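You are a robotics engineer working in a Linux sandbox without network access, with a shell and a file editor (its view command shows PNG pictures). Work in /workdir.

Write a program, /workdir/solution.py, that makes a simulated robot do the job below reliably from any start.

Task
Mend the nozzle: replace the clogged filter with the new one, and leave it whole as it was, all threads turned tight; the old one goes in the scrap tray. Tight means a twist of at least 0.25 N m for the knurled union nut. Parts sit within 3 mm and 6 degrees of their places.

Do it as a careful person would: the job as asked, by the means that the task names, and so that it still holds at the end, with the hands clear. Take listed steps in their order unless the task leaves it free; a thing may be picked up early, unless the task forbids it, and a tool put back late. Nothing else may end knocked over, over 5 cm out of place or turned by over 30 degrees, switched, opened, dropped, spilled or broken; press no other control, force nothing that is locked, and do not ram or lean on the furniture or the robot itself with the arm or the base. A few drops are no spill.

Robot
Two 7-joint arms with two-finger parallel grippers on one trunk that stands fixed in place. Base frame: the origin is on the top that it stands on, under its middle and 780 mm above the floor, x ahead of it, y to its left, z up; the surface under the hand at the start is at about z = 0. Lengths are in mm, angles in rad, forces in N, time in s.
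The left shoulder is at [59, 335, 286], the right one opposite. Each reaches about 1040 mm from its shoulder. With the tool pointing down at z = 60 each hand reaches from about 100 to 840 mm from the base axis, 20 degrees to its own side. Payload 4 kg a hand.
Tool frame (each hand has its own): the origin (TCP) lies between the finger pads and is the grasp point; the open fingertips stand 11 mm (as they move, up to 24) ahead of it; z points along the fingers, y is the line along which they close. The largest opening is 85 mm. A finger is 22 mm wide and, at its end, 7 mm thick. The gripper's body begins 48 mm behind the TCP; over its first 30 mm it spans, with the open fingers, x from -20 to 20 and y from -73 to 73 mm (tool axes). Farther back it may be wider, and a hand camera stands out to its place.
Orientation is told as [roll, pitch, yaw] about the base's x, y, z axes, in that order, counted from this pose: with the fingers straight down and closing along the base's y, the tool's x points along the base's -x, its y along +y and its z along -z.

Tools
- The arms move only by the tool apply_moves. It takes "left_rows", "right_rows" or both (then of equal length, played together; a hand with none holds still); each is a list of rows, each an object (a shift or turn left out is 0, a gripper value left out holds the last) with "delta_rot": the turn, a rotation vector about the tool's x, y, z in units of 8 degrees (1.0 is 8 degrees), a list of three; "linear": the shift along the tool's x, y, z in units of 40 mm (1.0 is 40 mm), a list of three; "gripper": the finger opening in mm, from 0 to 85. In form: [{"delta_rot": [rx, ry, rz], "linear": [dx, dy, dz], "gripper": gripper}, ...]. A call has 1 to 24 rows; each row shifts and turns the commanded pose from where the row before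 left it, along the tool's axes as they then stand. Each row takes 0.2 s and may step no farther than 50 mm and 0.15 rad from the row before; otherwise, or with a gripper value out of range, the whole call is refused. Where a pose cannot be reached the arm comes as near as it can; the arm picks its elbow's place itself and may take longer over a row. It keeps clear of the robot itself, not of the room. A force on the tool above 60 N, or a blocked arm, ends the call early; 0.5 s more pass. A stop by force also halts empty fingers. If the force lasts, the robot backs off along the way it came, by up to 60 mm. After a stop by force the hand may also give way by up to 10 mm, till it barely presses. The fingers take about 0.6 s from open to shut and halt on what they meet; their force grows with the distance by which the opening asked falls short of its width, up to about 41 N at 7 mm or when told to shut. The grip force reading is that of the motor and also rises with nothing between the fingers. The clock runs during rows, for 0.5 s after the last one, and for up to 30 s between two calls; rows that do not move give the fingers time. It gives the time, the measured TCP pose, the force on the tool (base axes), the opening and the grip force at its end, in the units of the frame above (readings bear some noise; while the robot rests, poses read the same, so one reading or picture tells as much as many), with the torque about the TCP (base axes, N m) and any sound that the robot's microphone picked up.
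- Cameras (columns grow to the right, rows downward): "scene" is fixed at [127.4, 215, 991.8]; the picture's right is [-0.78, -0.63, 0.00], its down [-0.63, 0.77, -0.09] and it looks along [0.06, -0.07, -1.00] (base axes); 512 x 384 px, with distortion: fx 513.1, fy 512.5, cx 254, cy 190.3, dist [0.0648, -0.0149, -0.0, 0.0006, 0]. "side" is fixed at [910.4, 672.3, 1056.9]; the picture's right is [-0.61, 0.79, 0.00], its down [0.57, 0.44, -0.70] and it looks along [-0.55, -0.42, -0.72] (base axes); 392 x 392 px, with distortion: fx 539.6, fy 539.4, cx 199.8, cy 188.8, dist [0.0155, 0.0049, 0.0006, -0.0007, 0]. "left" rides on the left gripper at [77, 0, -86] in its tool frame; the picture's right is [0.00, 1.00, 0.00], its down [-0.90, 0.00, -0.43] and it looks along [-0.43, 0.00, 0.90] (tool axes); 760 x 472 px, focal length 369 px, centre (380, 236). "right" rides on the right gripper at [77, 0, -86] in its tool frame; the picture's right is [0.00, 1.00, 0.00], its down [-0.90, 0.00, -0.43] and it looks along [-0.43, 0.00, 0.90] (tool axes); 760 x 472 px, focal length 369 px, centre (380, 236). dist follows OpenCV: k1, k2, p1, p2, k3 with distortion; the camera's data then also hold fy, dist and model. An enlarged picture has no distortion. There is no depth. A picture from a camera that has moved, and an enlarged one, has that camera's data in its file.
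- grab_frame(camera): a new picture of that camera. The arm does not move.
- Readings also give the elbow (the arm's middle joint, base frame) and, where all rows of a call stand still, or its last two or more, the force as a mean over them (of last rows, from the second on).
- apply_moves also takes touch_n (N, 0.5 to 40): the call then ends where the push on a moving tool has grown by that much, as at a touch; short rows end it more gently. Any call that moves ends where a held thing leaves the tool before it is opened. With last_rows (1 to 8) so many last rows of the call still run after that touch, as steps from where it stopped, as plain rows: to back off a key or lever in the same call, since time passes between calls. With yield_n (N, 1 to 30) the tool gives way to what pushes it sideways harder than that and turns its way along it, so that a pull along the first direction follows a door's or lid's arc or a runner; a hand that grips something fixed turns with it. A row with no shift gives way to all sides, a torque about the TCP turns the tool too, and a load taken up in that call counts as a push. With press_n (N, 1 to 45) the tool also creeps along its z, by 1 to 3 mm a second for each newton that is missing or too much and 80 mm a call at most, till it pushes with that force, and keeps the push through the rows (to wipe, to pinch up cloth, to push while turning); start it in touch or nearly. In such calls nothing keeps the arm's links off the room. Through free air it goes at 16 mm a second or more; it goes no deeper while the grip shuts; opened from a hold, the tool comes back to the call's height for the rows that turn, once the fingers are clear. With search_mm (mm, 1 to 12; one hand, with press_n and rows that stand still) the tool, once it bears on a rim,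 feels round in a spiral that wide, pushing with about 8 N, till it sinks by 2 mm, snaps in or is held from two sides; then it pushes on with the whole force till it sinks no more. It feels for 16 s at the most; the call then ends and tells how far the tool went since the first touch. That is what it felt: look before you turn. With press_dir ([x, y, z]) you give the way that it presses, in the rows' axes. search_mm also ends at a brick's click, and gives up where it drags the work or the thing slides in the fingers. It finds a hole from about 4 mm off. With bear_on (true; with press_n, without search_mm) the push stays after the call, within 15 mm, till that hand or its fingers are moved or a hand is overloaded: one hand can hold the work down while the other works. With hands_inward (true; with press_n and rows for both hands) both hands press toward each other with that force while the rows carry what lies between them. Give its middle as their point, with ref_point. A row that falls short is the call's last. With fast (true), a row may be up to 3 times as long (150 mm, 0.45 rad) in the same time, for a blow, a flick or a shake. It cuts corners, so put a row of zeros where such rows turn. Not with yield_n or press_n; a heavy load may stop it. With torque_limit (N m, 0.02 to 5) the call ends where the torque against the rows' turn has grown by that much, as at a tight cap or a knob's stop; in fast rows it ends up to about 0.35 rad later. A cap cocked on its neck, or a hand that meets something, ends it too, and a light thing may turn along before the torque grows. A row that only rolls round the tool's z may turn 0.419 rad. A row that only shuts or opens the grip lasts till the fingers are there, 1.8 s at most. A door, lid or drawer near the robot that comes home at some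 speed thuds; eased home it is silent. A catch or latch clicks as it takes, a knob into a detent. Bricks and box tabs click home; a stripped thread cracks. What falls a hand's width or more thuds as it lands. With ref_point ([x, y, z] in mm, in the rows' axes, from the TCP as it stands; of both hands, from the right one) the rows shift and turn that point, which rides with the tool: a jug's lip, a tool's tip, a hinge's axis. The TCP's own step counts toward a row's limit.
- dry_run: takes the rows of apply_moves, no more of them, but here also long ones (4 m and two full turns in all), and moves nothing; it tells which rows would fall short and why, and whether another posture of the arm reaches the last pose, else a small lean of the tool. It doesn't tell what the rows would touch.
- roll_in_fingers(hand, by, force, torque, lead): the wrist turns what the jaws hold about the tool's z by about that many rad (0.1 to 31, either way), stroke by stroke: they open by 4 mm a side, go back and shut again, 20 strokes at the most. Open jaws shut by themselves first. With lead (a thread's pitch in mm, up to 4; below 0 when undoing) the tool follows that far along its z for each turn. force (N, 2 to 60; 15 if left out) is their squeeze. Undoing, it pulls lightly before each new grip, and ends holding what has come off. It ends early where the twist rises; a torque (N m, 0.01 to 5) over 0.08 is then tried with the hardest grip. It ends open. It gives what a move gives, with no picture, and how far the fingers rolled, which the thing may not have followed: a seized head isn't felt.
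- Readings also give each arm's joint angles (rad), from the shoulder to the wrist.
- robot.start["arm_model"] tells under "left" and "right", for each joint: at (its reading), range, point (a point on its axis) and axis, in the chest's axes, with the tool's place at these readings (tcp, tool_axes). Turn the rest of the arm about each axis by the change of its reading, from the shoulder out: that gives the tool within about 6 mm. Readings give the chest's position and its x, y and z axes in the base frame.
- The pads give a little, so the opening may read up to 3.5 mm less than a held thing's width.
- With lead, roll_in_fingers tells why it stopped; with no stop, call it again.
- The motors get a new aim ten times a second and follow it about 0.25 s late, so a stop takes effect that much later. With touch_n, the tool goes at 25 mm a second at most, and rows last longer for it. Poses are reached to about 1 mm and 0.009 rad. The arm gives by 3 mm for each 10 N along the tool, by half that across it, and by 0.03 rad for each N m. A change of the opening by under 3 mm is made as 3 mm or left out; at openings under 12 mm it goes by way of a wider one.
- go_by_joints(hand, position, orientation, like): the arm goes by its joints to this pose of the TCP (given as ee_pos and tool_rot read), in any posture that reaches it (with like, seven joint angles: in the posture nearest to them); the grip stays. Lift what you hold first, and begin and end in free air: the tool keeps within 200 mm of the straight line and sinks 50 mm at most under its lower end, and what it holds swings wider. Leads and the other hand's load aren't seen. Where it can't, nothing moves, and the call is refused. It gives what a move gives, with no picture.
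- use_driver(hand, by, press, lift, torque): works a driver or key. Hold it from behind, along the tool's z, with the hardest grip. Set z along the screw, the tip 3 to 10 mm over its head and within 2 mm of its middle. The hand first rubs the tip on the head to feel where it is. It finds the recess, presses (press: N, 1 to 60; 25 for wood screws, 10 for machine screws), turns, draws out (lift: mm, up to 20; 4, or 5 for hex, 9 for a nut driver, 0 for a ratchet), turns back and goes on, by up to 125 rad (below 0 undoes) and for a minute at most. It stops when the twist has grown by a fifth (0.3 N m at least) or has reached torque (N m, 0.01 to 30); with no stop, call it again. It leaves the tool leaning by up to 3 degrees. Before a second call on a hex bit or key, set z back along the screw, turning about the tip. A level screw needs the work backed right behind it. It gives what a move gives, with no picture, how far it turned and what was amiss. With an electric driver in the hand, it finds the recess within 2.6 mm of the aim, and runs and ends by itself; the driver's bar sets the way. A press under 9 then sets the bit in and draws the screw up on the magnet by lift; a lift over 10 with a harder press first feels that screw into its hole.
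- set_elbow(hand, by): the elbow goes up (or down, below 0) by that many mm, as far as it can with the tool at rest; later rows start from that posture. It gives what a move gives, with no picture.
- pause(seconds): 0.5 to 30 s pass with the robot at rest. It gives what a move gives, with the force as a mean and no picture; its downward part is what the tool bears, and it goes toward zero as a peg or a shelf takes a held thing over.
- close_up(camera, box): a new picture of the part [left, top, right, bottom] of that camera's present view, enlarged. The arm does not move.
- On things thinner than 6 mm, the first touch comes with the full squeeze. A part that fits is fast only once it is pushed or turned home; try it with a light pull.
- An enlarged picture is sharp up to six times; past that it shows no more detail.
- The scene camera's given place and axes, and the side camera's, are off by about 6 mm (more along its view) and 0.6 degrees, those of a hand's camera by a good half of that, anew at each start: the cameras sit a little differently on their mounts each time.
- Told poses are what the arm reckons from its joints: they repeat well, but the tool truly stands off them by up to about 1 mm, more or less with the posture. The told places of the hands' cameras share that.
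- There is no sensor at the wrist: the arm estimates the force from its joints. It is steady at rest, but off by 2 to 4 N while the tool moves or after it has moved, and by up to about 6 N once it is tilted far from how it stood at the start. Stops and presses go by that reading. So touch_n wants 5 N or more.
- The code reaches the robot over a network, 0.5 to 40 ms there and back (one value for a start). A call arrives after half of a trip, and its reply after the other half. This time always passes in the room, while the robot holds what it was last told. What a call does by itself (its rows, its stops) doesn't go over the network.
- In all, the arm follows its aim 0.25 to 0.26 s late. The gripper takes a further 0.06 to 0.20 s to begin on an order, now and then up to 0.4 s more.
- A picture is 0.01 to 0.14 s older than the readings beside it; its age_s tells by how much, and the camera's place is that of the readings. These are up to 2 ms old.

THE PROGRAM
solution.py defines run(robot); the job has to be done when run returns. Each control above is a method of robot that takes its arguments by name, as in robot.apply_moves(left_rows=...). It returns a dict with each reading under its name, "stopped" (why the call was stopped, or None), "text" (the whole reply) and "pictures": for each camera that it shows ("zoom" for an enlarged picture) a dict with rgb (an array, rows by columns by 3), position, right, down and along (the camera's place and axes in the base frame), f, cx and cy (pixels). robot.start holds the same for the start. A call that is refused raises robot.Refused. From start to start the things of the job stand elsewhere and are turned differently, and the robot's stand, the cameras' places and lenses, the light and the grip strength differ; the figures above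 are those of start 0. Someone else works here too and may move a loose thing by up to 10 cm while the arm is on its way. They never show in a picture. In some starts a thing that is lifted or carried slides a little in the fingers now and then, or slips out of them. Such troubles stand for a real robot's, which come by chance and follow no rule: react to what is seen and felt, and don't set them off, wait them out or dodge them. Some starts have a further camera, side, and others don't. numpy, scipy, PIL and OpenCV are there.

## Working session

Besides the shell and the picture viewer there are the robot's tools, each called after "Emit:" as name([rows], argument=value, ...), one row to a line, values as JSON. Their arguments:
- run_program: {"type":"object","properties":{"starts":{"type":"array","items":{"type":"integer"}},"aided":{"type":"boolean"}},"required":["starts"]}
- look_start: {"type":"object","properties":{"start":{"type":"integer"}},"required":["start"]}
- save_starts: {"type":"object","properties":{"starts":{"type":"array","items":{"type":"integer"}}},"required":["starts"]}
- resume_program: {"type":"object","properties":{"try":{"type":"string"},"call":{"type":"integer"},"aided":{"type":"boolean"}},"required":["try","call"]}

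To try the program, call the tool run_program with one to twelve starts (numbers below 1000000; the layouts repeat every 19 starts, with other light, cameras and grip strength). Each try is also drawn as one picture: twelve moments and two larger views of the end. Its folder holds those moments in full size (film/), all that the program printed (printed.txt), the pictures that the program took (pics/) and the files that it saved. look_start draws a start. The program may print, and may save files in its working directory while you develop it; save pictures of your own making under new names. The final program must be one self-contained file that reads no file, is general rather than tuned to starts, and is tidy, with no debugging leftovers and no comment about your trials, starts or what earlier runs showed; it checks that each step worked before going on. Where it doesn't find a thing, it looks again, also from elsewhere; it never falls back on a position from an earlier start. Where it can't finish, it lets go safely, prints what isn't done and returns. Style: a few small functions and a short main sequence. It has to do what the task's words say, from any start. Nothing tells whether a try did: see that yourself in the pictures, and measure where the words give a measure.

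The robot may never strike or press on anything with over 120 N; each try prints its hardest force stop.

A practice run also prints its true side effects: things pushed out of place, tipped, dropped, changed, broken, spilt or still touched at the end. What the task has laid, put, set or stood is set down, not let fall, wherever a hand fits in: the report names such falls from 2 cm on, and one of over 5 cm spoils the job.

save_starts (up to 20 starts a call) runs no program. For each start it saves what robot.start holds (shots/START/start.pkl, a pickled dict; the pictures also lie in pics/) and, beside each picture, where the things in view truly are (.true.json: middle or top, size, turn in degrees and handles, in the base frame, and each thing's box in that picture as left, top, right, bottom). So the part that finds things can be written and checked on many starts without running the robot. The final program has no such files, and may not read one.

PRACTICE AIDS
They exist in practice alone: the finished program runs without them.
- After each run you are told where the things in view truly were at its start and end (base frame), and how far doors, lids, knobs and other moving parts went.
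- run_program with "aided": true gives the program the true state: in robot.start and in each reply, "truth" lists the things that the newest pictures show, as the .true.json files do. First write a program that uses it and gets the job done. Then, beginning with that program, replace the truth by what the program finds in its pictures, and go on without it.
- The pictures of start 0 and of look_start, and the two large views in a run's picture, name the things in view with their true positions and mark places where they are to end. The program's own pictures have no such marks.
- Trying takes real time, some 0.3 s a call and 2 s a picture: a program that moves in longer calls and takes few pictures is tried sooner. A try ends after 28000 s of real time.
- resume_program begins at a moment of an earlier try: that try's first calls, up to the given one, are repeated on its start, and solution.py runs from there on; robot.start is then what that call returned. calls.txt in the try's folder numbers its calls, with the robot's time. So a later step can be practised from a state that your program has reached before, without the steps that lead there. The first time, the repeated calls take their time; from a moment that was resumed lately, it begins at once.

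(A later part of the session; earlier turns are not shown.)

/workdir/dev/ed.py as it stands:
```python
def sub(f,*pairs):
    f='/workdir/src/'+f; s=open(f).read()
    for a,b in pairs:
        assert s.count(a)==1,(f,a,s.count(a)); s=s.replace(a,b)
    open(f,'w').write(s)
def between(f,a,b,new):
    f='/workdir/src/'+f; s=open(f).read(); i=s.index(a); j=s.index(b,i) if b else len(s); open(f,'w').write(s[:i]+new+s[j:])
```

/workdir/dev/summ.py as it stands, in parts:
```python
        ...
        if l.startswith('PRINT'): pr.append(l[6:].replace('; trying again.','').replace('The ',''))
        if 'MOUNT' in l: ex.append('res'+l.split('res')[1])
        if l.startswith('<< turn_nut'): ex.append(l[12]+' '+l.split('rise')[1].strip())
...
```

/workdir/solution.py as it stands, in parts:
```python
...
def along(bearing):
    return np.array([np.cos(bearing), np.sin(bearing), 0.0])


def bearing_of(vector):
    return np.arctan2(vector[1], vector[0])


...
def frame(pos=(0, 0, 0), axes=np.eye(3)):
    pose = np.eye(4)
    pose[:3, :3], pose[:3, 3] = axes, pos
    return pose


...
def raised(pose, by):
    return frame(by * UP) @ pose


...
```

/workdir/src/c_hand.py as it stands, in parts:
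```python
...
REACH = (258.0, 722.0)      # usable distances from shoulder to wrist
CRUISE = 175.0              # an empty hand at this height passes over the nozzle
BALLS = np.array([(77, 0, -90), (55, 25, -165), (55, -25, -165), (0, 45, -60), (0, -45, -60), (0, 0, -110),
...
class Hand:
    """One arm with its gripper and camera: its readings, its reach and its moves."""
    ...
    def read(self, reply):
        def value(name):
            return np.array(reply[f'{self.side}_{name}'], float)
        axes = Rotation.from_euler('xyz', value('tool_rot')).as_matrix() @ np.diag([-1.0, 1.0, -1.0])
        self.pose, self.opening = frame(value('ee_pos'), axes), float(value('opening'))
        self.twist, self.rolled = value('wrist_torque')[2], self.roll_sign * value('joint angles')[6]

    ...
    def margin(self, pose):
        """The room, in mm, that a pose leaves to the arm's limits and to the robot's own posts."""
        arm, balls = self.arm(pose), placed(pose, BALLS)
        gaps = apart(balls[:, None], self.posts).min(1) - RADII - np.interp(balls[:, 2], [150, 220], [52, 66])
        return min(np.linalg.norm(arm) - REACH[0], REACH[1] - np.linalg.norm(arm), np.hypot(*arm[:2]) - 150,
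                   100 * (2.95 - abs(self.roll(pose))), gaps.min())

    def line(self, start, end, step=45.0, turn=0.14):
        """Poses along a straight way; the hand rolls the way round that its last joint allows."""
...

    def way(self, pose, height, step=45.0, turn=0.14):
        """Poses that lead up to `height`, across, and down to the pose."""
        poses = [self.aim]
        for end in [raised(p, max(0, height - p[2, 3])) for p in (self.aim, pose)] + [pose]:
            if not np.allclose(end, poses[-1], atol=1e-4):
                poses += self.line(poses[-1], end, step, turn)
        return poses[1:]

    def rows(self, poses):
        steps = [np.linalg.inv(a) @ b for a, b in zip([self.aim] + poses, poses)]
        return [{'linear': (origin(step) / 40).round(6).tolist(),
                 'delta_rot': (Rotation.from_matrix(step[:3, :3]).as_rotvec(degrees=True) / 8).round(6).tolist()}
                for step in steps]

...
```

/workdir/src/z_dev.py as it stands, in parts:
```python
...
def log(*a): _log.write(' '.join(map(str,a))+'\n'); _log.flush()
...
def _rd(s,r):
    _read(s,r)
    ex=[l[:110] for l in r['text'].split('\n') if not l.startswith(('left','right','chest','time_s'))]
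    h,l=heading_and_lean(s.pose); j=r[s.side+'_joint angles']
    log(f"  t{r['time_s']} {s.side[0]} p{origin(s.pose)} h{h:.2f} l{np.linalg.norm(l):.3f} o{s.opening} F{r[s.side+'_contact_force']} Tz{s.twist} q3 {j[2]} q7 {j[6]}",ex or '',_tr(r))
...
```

```bash
cd /workdir && for s in 4 6; do echo == $s; awk '/^DROP/{f=1} f' runs/012_start$s/log.txt | grep -v "^>> calib" | cut -c1-210 | head -60; done
```

```text
== 4
DROP clogged filter 9.535461422496423
  t149.1 r p[194.6 199.3 131.7] h2.09 l0.004 o60.1 F[0.2, -0.8, -1.4] Tz0.0 q3 0.307 q7 0.948  old [194, 200, 87] y-141 t0
  t149.9 r p[195.1 199.2 171.8] h2.09 l0.002 o60.1 F[-1.0, 0.2, -2.0] Tz-0.01 q3 0.309 q7 0.929  
  t152.4 r p[195.1 199.3 171.4] h2.09 l0.004 o60.1 F[-0.5, 0.1, -1.7] Tz-0.04 q3 0.309 q7 0.929  
>> check_held [] 
  t153.7 r p[195.1 199.3 172. ] h2.09 l0.004 o0.0 F[-0.4, -0.5, -2.3] Tz-0.1 q3 0.307 q7 0.929  
  t155.0 r p[195.2 199.3 172. ] h2.09 l0.004 o69.9 F[-0.3, -0.5, -2.3] Tz-0.09 q3 0.309 q7 0.929  
  t155.8 r p[194.7 200.  182.3] h2.09 l0.002 o69.9 F[0.0, 0.0, -1.6] Tz-0.04 q3 0.307 q7 0.923  
PRINT The clogged filter slipped out of the fingers; trying again.
>> pick ['clogged filter', 'scrap tray'] 
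  t157.3 r p[192.6 190.1 136.7] h2.09 l0.004 o69.9 F[0.0, -0.2, -0.4] Tz0.03 q3 0.284 q7 0.934  
  PIC v14_sight.pkl
  FIT sight n10 share 0.74 at [193.69 189.59   0.17] yaw 47.4 tilt 0.1 moved [ 0.06 -0.03  0.17]
  FIT shows_seated n1 share 0.25 at [193.38 189.45   0.17] yaw 47.4 tilt 0.1 moved [-0.31 -0.14 -0.  ]
>> find_fallen ['clogged filter'] 
  t160.9 r p[197.  208.1 371.1] h1.31 l0.296 o85.3 F[-0.7, -0.3, -2.6] Tz0.07 q3 0.532 q7 0.169  
  PIC v15_overlook.pkl
  PIC v16_find_fallen.pkl
  FIT fit_fallen n1 share 0.63 at [192.92 183.54  -7.71] yaw 0.0 tilt 2.0 moved [ 0.92 -0.46  3.29]
  FIT fit_fallen n1 share 0.47 at [158.35 187.55   0.1 ] yaw 48.9 tilt 84.5 moved [ -0.9  -0.8 -11.9]
  FIT fit_fallen n1 share 0.62 at [228.26 185.93  -2.2 ] yaw -131.1 tilt 85.2 moved [ -0.34  -1.84 -14.2 ]
  PIC v17_find_fallen.pkl
  FIT fit_fallen n1 share 0.42 at [254.46  83.54 -16.13] yaw 0.0 tilt 3.5 moved [ 0.46 -0.46 -5.13]
  FIT fit_fallen n1 share 0.34 at [231.6   99.8   28.91] yaw 178.9 tilt 94.7 moved [-1.4   5.8  16.91]
  FIT fit_fallen n1 share 0.34 at [277.14  98.3   29.28] yaw 0.1 tilt 90.4 moved [-1.86  6.1  17.28]
  PIC v18_find_fallen.pkl
  FIT fit_fallen n1 share 0.42 at [254.5   83.39 -16.55] yaw 0.0 tilt 3.5 moved [ 0.5  -0.61 -5.55]
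  FIT fit_fallen n1 share 0.33 at [231.97  94.04  30.65] yaw -170.6 tilt 96.0 moved [-1.38  6.05 18.65]
  FIT fit_fallen n1 share 0.40 at [277.55 100.97  22.99] yaw -169.7 tilt 88.4 moved [-1.07  2.77 10.99]
PRINT The clogged filter was not in the nozzle holder; trying again.
>> pick ['clogged filter', 'scrap tray'] 
  t165.5 r p[192.8 184.6  81.7] h1.57 l0.004 o69.9 F[-0.3, 0.9, -0.4] Tz-0.06 q3 0.374 q7 0.51  
  PIC v19_sight.pkl
  FIT sight n1 share 0.47 at [178.48 161.56 -13.64] yaw 13.7 tilt 1.1 moved [-2.44 -3.98 -5.93]
PRINT The clogged filter was not where it had been; trying again.
>> pick ['clogged filter', 'scrap tray'] 
  t168.3 r p[178.  162.3  75.2] h1.83 l0.005 o69.9 F[0.0, -0.2, -1.3] Tz0.02 q3 0.295 q7 0.707  
  PIC v20_sight.pkl
  FIT sight n1 share 0.40 at [185.87 180.94  -9.22] yaw 4.6 tilt 3.3 moved [-0.61  3.38  4.42]
>> find_fallen ['clogged filter'] 
  t171.3 r p[196.1 208.6 371.4] h1.32 l0.293 o85.3 F[-0.1, -0.3, -1.1] Tz-0.01 q3 0.485 q7 0.157  
  PIC v21_overlook.pkl
  PIC v22_find_fallen.pkl
  FIT fit_fallen n1 share 0.63 at [187.29 184.23 -11.9 ] yaw -0.0 tilt 3.1 moved [-0.71 -1.77 -0.9 ]
  FIT fit_fallen n1 share 0.56 at [200.09 150.75 -29.58] yaw -131.8 tilt 96.0 moved [ -1.17  -5.6  -41.58]
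  FIT fit_fallen n1 share 0.62 at [227.24 188.09   7.29] yaw -130.9 tilt 89.6 moved [ 0.64 -1.69 -4.71]
  PIC v23_find_fallen.pkl
  FIT fit_fallen n1 share 0.44 at [260.23  91.68   2.62] yaw -0.0 tilt 0.7 moved [-1.77  5.68 13.62]
  FIT fit_fallen n1 share 0.29 at [234.44  85.37  27.05] yaw -150.7 tilt 93.7 moved [-1.66  4.9  15.05]
  FIT fit_fallen n1 share 0.36 at [273.96 109.95  28.38] yaw -150.5 tilt 89.0 moved [-1.84  4.25 16.38]
PRINT The clogged filter was not where it had been; trying again.
>> pick ['clogged filter', 'scrap tray'] 
  t175.3 r p[187.4 184.7  77.4] h1.57 l0.003 o69.9 F[0.2, 0.4, -0.9] Tz0.05 q3 0.339 q7 0.482  
  PIC v24_sight.pkl
  FIT sight n1 share 0.53 at [209.16 166.09 -13.29] yaw 9.2 tilt 3.1 moved [ 1.87 -2.14 -1.39]
PRINT The clogged filter was not where it had been; trying again.
>> pick ['clogged filter', 'scrap tray'] 
  t178.3 r p[208.8 166.1  76. ] h1.83 l0.004 o69.9 F[0.8, 0.8, -0.5] Tz0.04 q3 0.29 q7 0.764  
  PIC v25_sight.pkl
  FIT sight n1 share 0.58 at [225.1  175.97 -19.02] yaw 9.3 tilt 6.1 moved [ 1.94 -4.12 -5.73]
== 6
DROP clogged filter 9.382868694752935
  t169.3 l p[250.9 258.8 124. ] h-0.52 l0.175 o60.0 F[2.5, 0.2, -0.6] Tz-0.03 q3 0.651 q7 0.374  old [249, 260, 87] y-82 t0
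  t170.1 l p[251.4 258.9 163.9] h-0.52 l0.171 o60.0 F[1.4, -0.7, -0.2] Tz-0.2 q3 0.672 q7 0.25  
  t172.6 l p[251.4 258.9 164.1] h-0.52 l0.175 o60.0 F[0.8, -0.3, 0.4] Tz-0.15 q3 0.672 q7 0.248  
>> check_held [] 
  t173.9 l p[251.4 258.9 164. ] h-0.52 l0.175 o0.0 F[0.8, -0.3, 0.4] Tz-0.14 q3 0.672 q7 0.248  
  t175.2 l p[251.3 258.9 163.9] h-0.52 l0.175 o70.3 F[0.7, -0.2, 0.2] Tz-0.18 q3 0.672 q7 0.25  
  t176.0 l p[251.8 259.  174.3] h-0.52 l0.173 o70.3 F[2.4, -0.7, -1.8] Tz-0.22 q3 0.668 q7 0.222  
PRINT The clogged filter slipped out of the fingers; trying again.
>> pick ['clogged filter', 'scrap tray'] 
  t177.5 l p[259.6 263.1 138.1] h-0.52 l0.178 o70.3 F[0.9, -0.6, -0.3] Tz0.02 q3 0.705 q7 0.377  
  PIC v17_sight.pkl
  FIT sight n10 share 0.73 at [257.29 264.33  -0.03] yaw 101.5 tilt 0.0 moved [ 0.03 -0.15 -0.03]
  FIT shows_seated n1 share 0.34 at [257.39 263.97  -0.04] yaw 101.5 tilt 0.0 moved [ 0.1  -0.36 -0.01]
>> find_fallen ['clogged filter'] 
  t181.3 l p[272.3 596.5 298.7] h0.53 l0.009 o70.3 F[1.4, -1.2, -0.2] Tz0.01 q3 1.745 q7 0.073  
  t185.6 r p[247.5 243.  364.4] h1.25 l0.403 o85.2 F[-0.1, -1.4, -0.9] Tz-0.03 q3 -0.129 q7 -0.051  
  PIC v18_overlook.pkl
  PIC v19_find_fallen.pkl
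  FIT fit_fallen n1 share 0.49 at [257.83 266.02  19.09] yaw -0.0 tilt 0.8 moved [-0.17  0.02 30.09]
  FIT fit_fallen n1 share 0.63 at [236.66 237.23   7.17] yaw 100.5 tilt 87.8 moved [ 0.56 -0.14 -4.83]
  FIT fit_fallen n1 share 0.41 at [265.4  269.09   4.75] yaw 30.2 tilt 91.9 moved [-0.41 -0.6  -7.25]
  PIC v20_find_fallen.pkl
  FIT fit_fallen n1 share 0.41 at [287.28 136.25  -5.05] yaw 0.0 tilt 1.1 moved [-0.72  2.25  5.95]
  FIT fit_fallen n1 share 0.38 at [270.29 132.58  26.19] yaw -148.5 tilt 91.5 moved [ 0.2   2.11 14.19]
  FIT fit_fallen n1 share 0.36 at [312.77 143.75  21.47] yaw 0.3 tilt 90.4 moved [-0.23  3.55  9.47]
PRINT The clogged filter was not in the nozzle holder; trying again.
>> pick ['clogged filter', 'scrap tray'] 
PRINT Stopped: no hand can bring the clogged filter to the scrap tray. Not done: put the clogged filter in the scrap tray; put in the new filter; put the tip back; tighten the union nut.
>> leave [] 
  t191.2 r p[ 397.2 -381.7  296.8] h-0.20 l0.007 o85.2 F[-0.4, -1.0, 0.7] Tz0.1 q3 0.576 q7 0.042  
```

```bash
cd /workdir && cat > /tmp/e.py <<'EOF'
exec(open('/workdir/dev/ed.py').read())
between('c_hand.py','    def way(self','    def rows(self','''    def within_reach(self, pose):
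        """The pose, shifted level as far as it takes to bring the wrist within the arm's reach."""
        arm = self.arm(pose)
        level, limits = np.hypot(*arm[:2]), np.sqrt(np.maximum(np.square(REACH) - arm[2] ** 2, OVERHEAD ** 2))
        return frame((np.clip(level, *limits) - level) * along(bearing_of(arm))) @ pose

    def way(self, pose, height, step=45.0, turn=0.14):
        """Poses that lead up to `height`, across and round the shoulder, and down to the pose."""
        first, last = [self.within_reach(raised(p, max(0, height - p[2, 3]))) for p in (self.aim, pose)]
        nearest = min(self.line(first, last), key=lambda p: np.hypot(*self.arm(p)[:2]))
        poses = [self.aim]
        for end in first, self.within_reach(nearest), last, pose:
            if not np.allclose(end, poses[-1], atol=1e-4):
                poses += self.line(poses[-1], end, step, turn)
        return poses[1:]

''')
sub('c_hand.py',("np.hypot(*arm[:2]) - 150,","np.hypot(*arm[:2]) - OVERHEAD,"),
 ("CRUISE = 175.0 ","OVERHEAD = 150.0            # the wrist keeps this far from straight above the shoulder\nCRUISE = 175.0 "))
sub('z_dev.py',("ex=[l[:110] for l in r['text'].split('\\n') if not l.startswith(('left','right','chest','time_s'))]",
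 "ex=[l[:110] for l in r['text'].split('\\n') if not l.startswith(('left_','right_','chest','time_s'))]"))
open('/workdir/src/z_dev.py','a').write('''_fo=Hand.follow
def _follow(s,p,*a,**k):
    m=min([s.margin(x) for x in p],default=0)
    if m<-5: log('  MARGIN %.0f'%m)
    return _fo(s,p,*a,**k)
Hand.follow=_follow
''')
EOF
python /tmp/e.py && sed -i "s/        if 'MOUNT' in l:/        if 'MARGIN' in l: ex.append('m'+l.split()[1])\n        if 'MOUNT' in l:/" dev/summ.py && cat src/*.py > solution.py && python -c "import ast;ast.parse(open('solution.py').read())"
```

```text
(no output)
```

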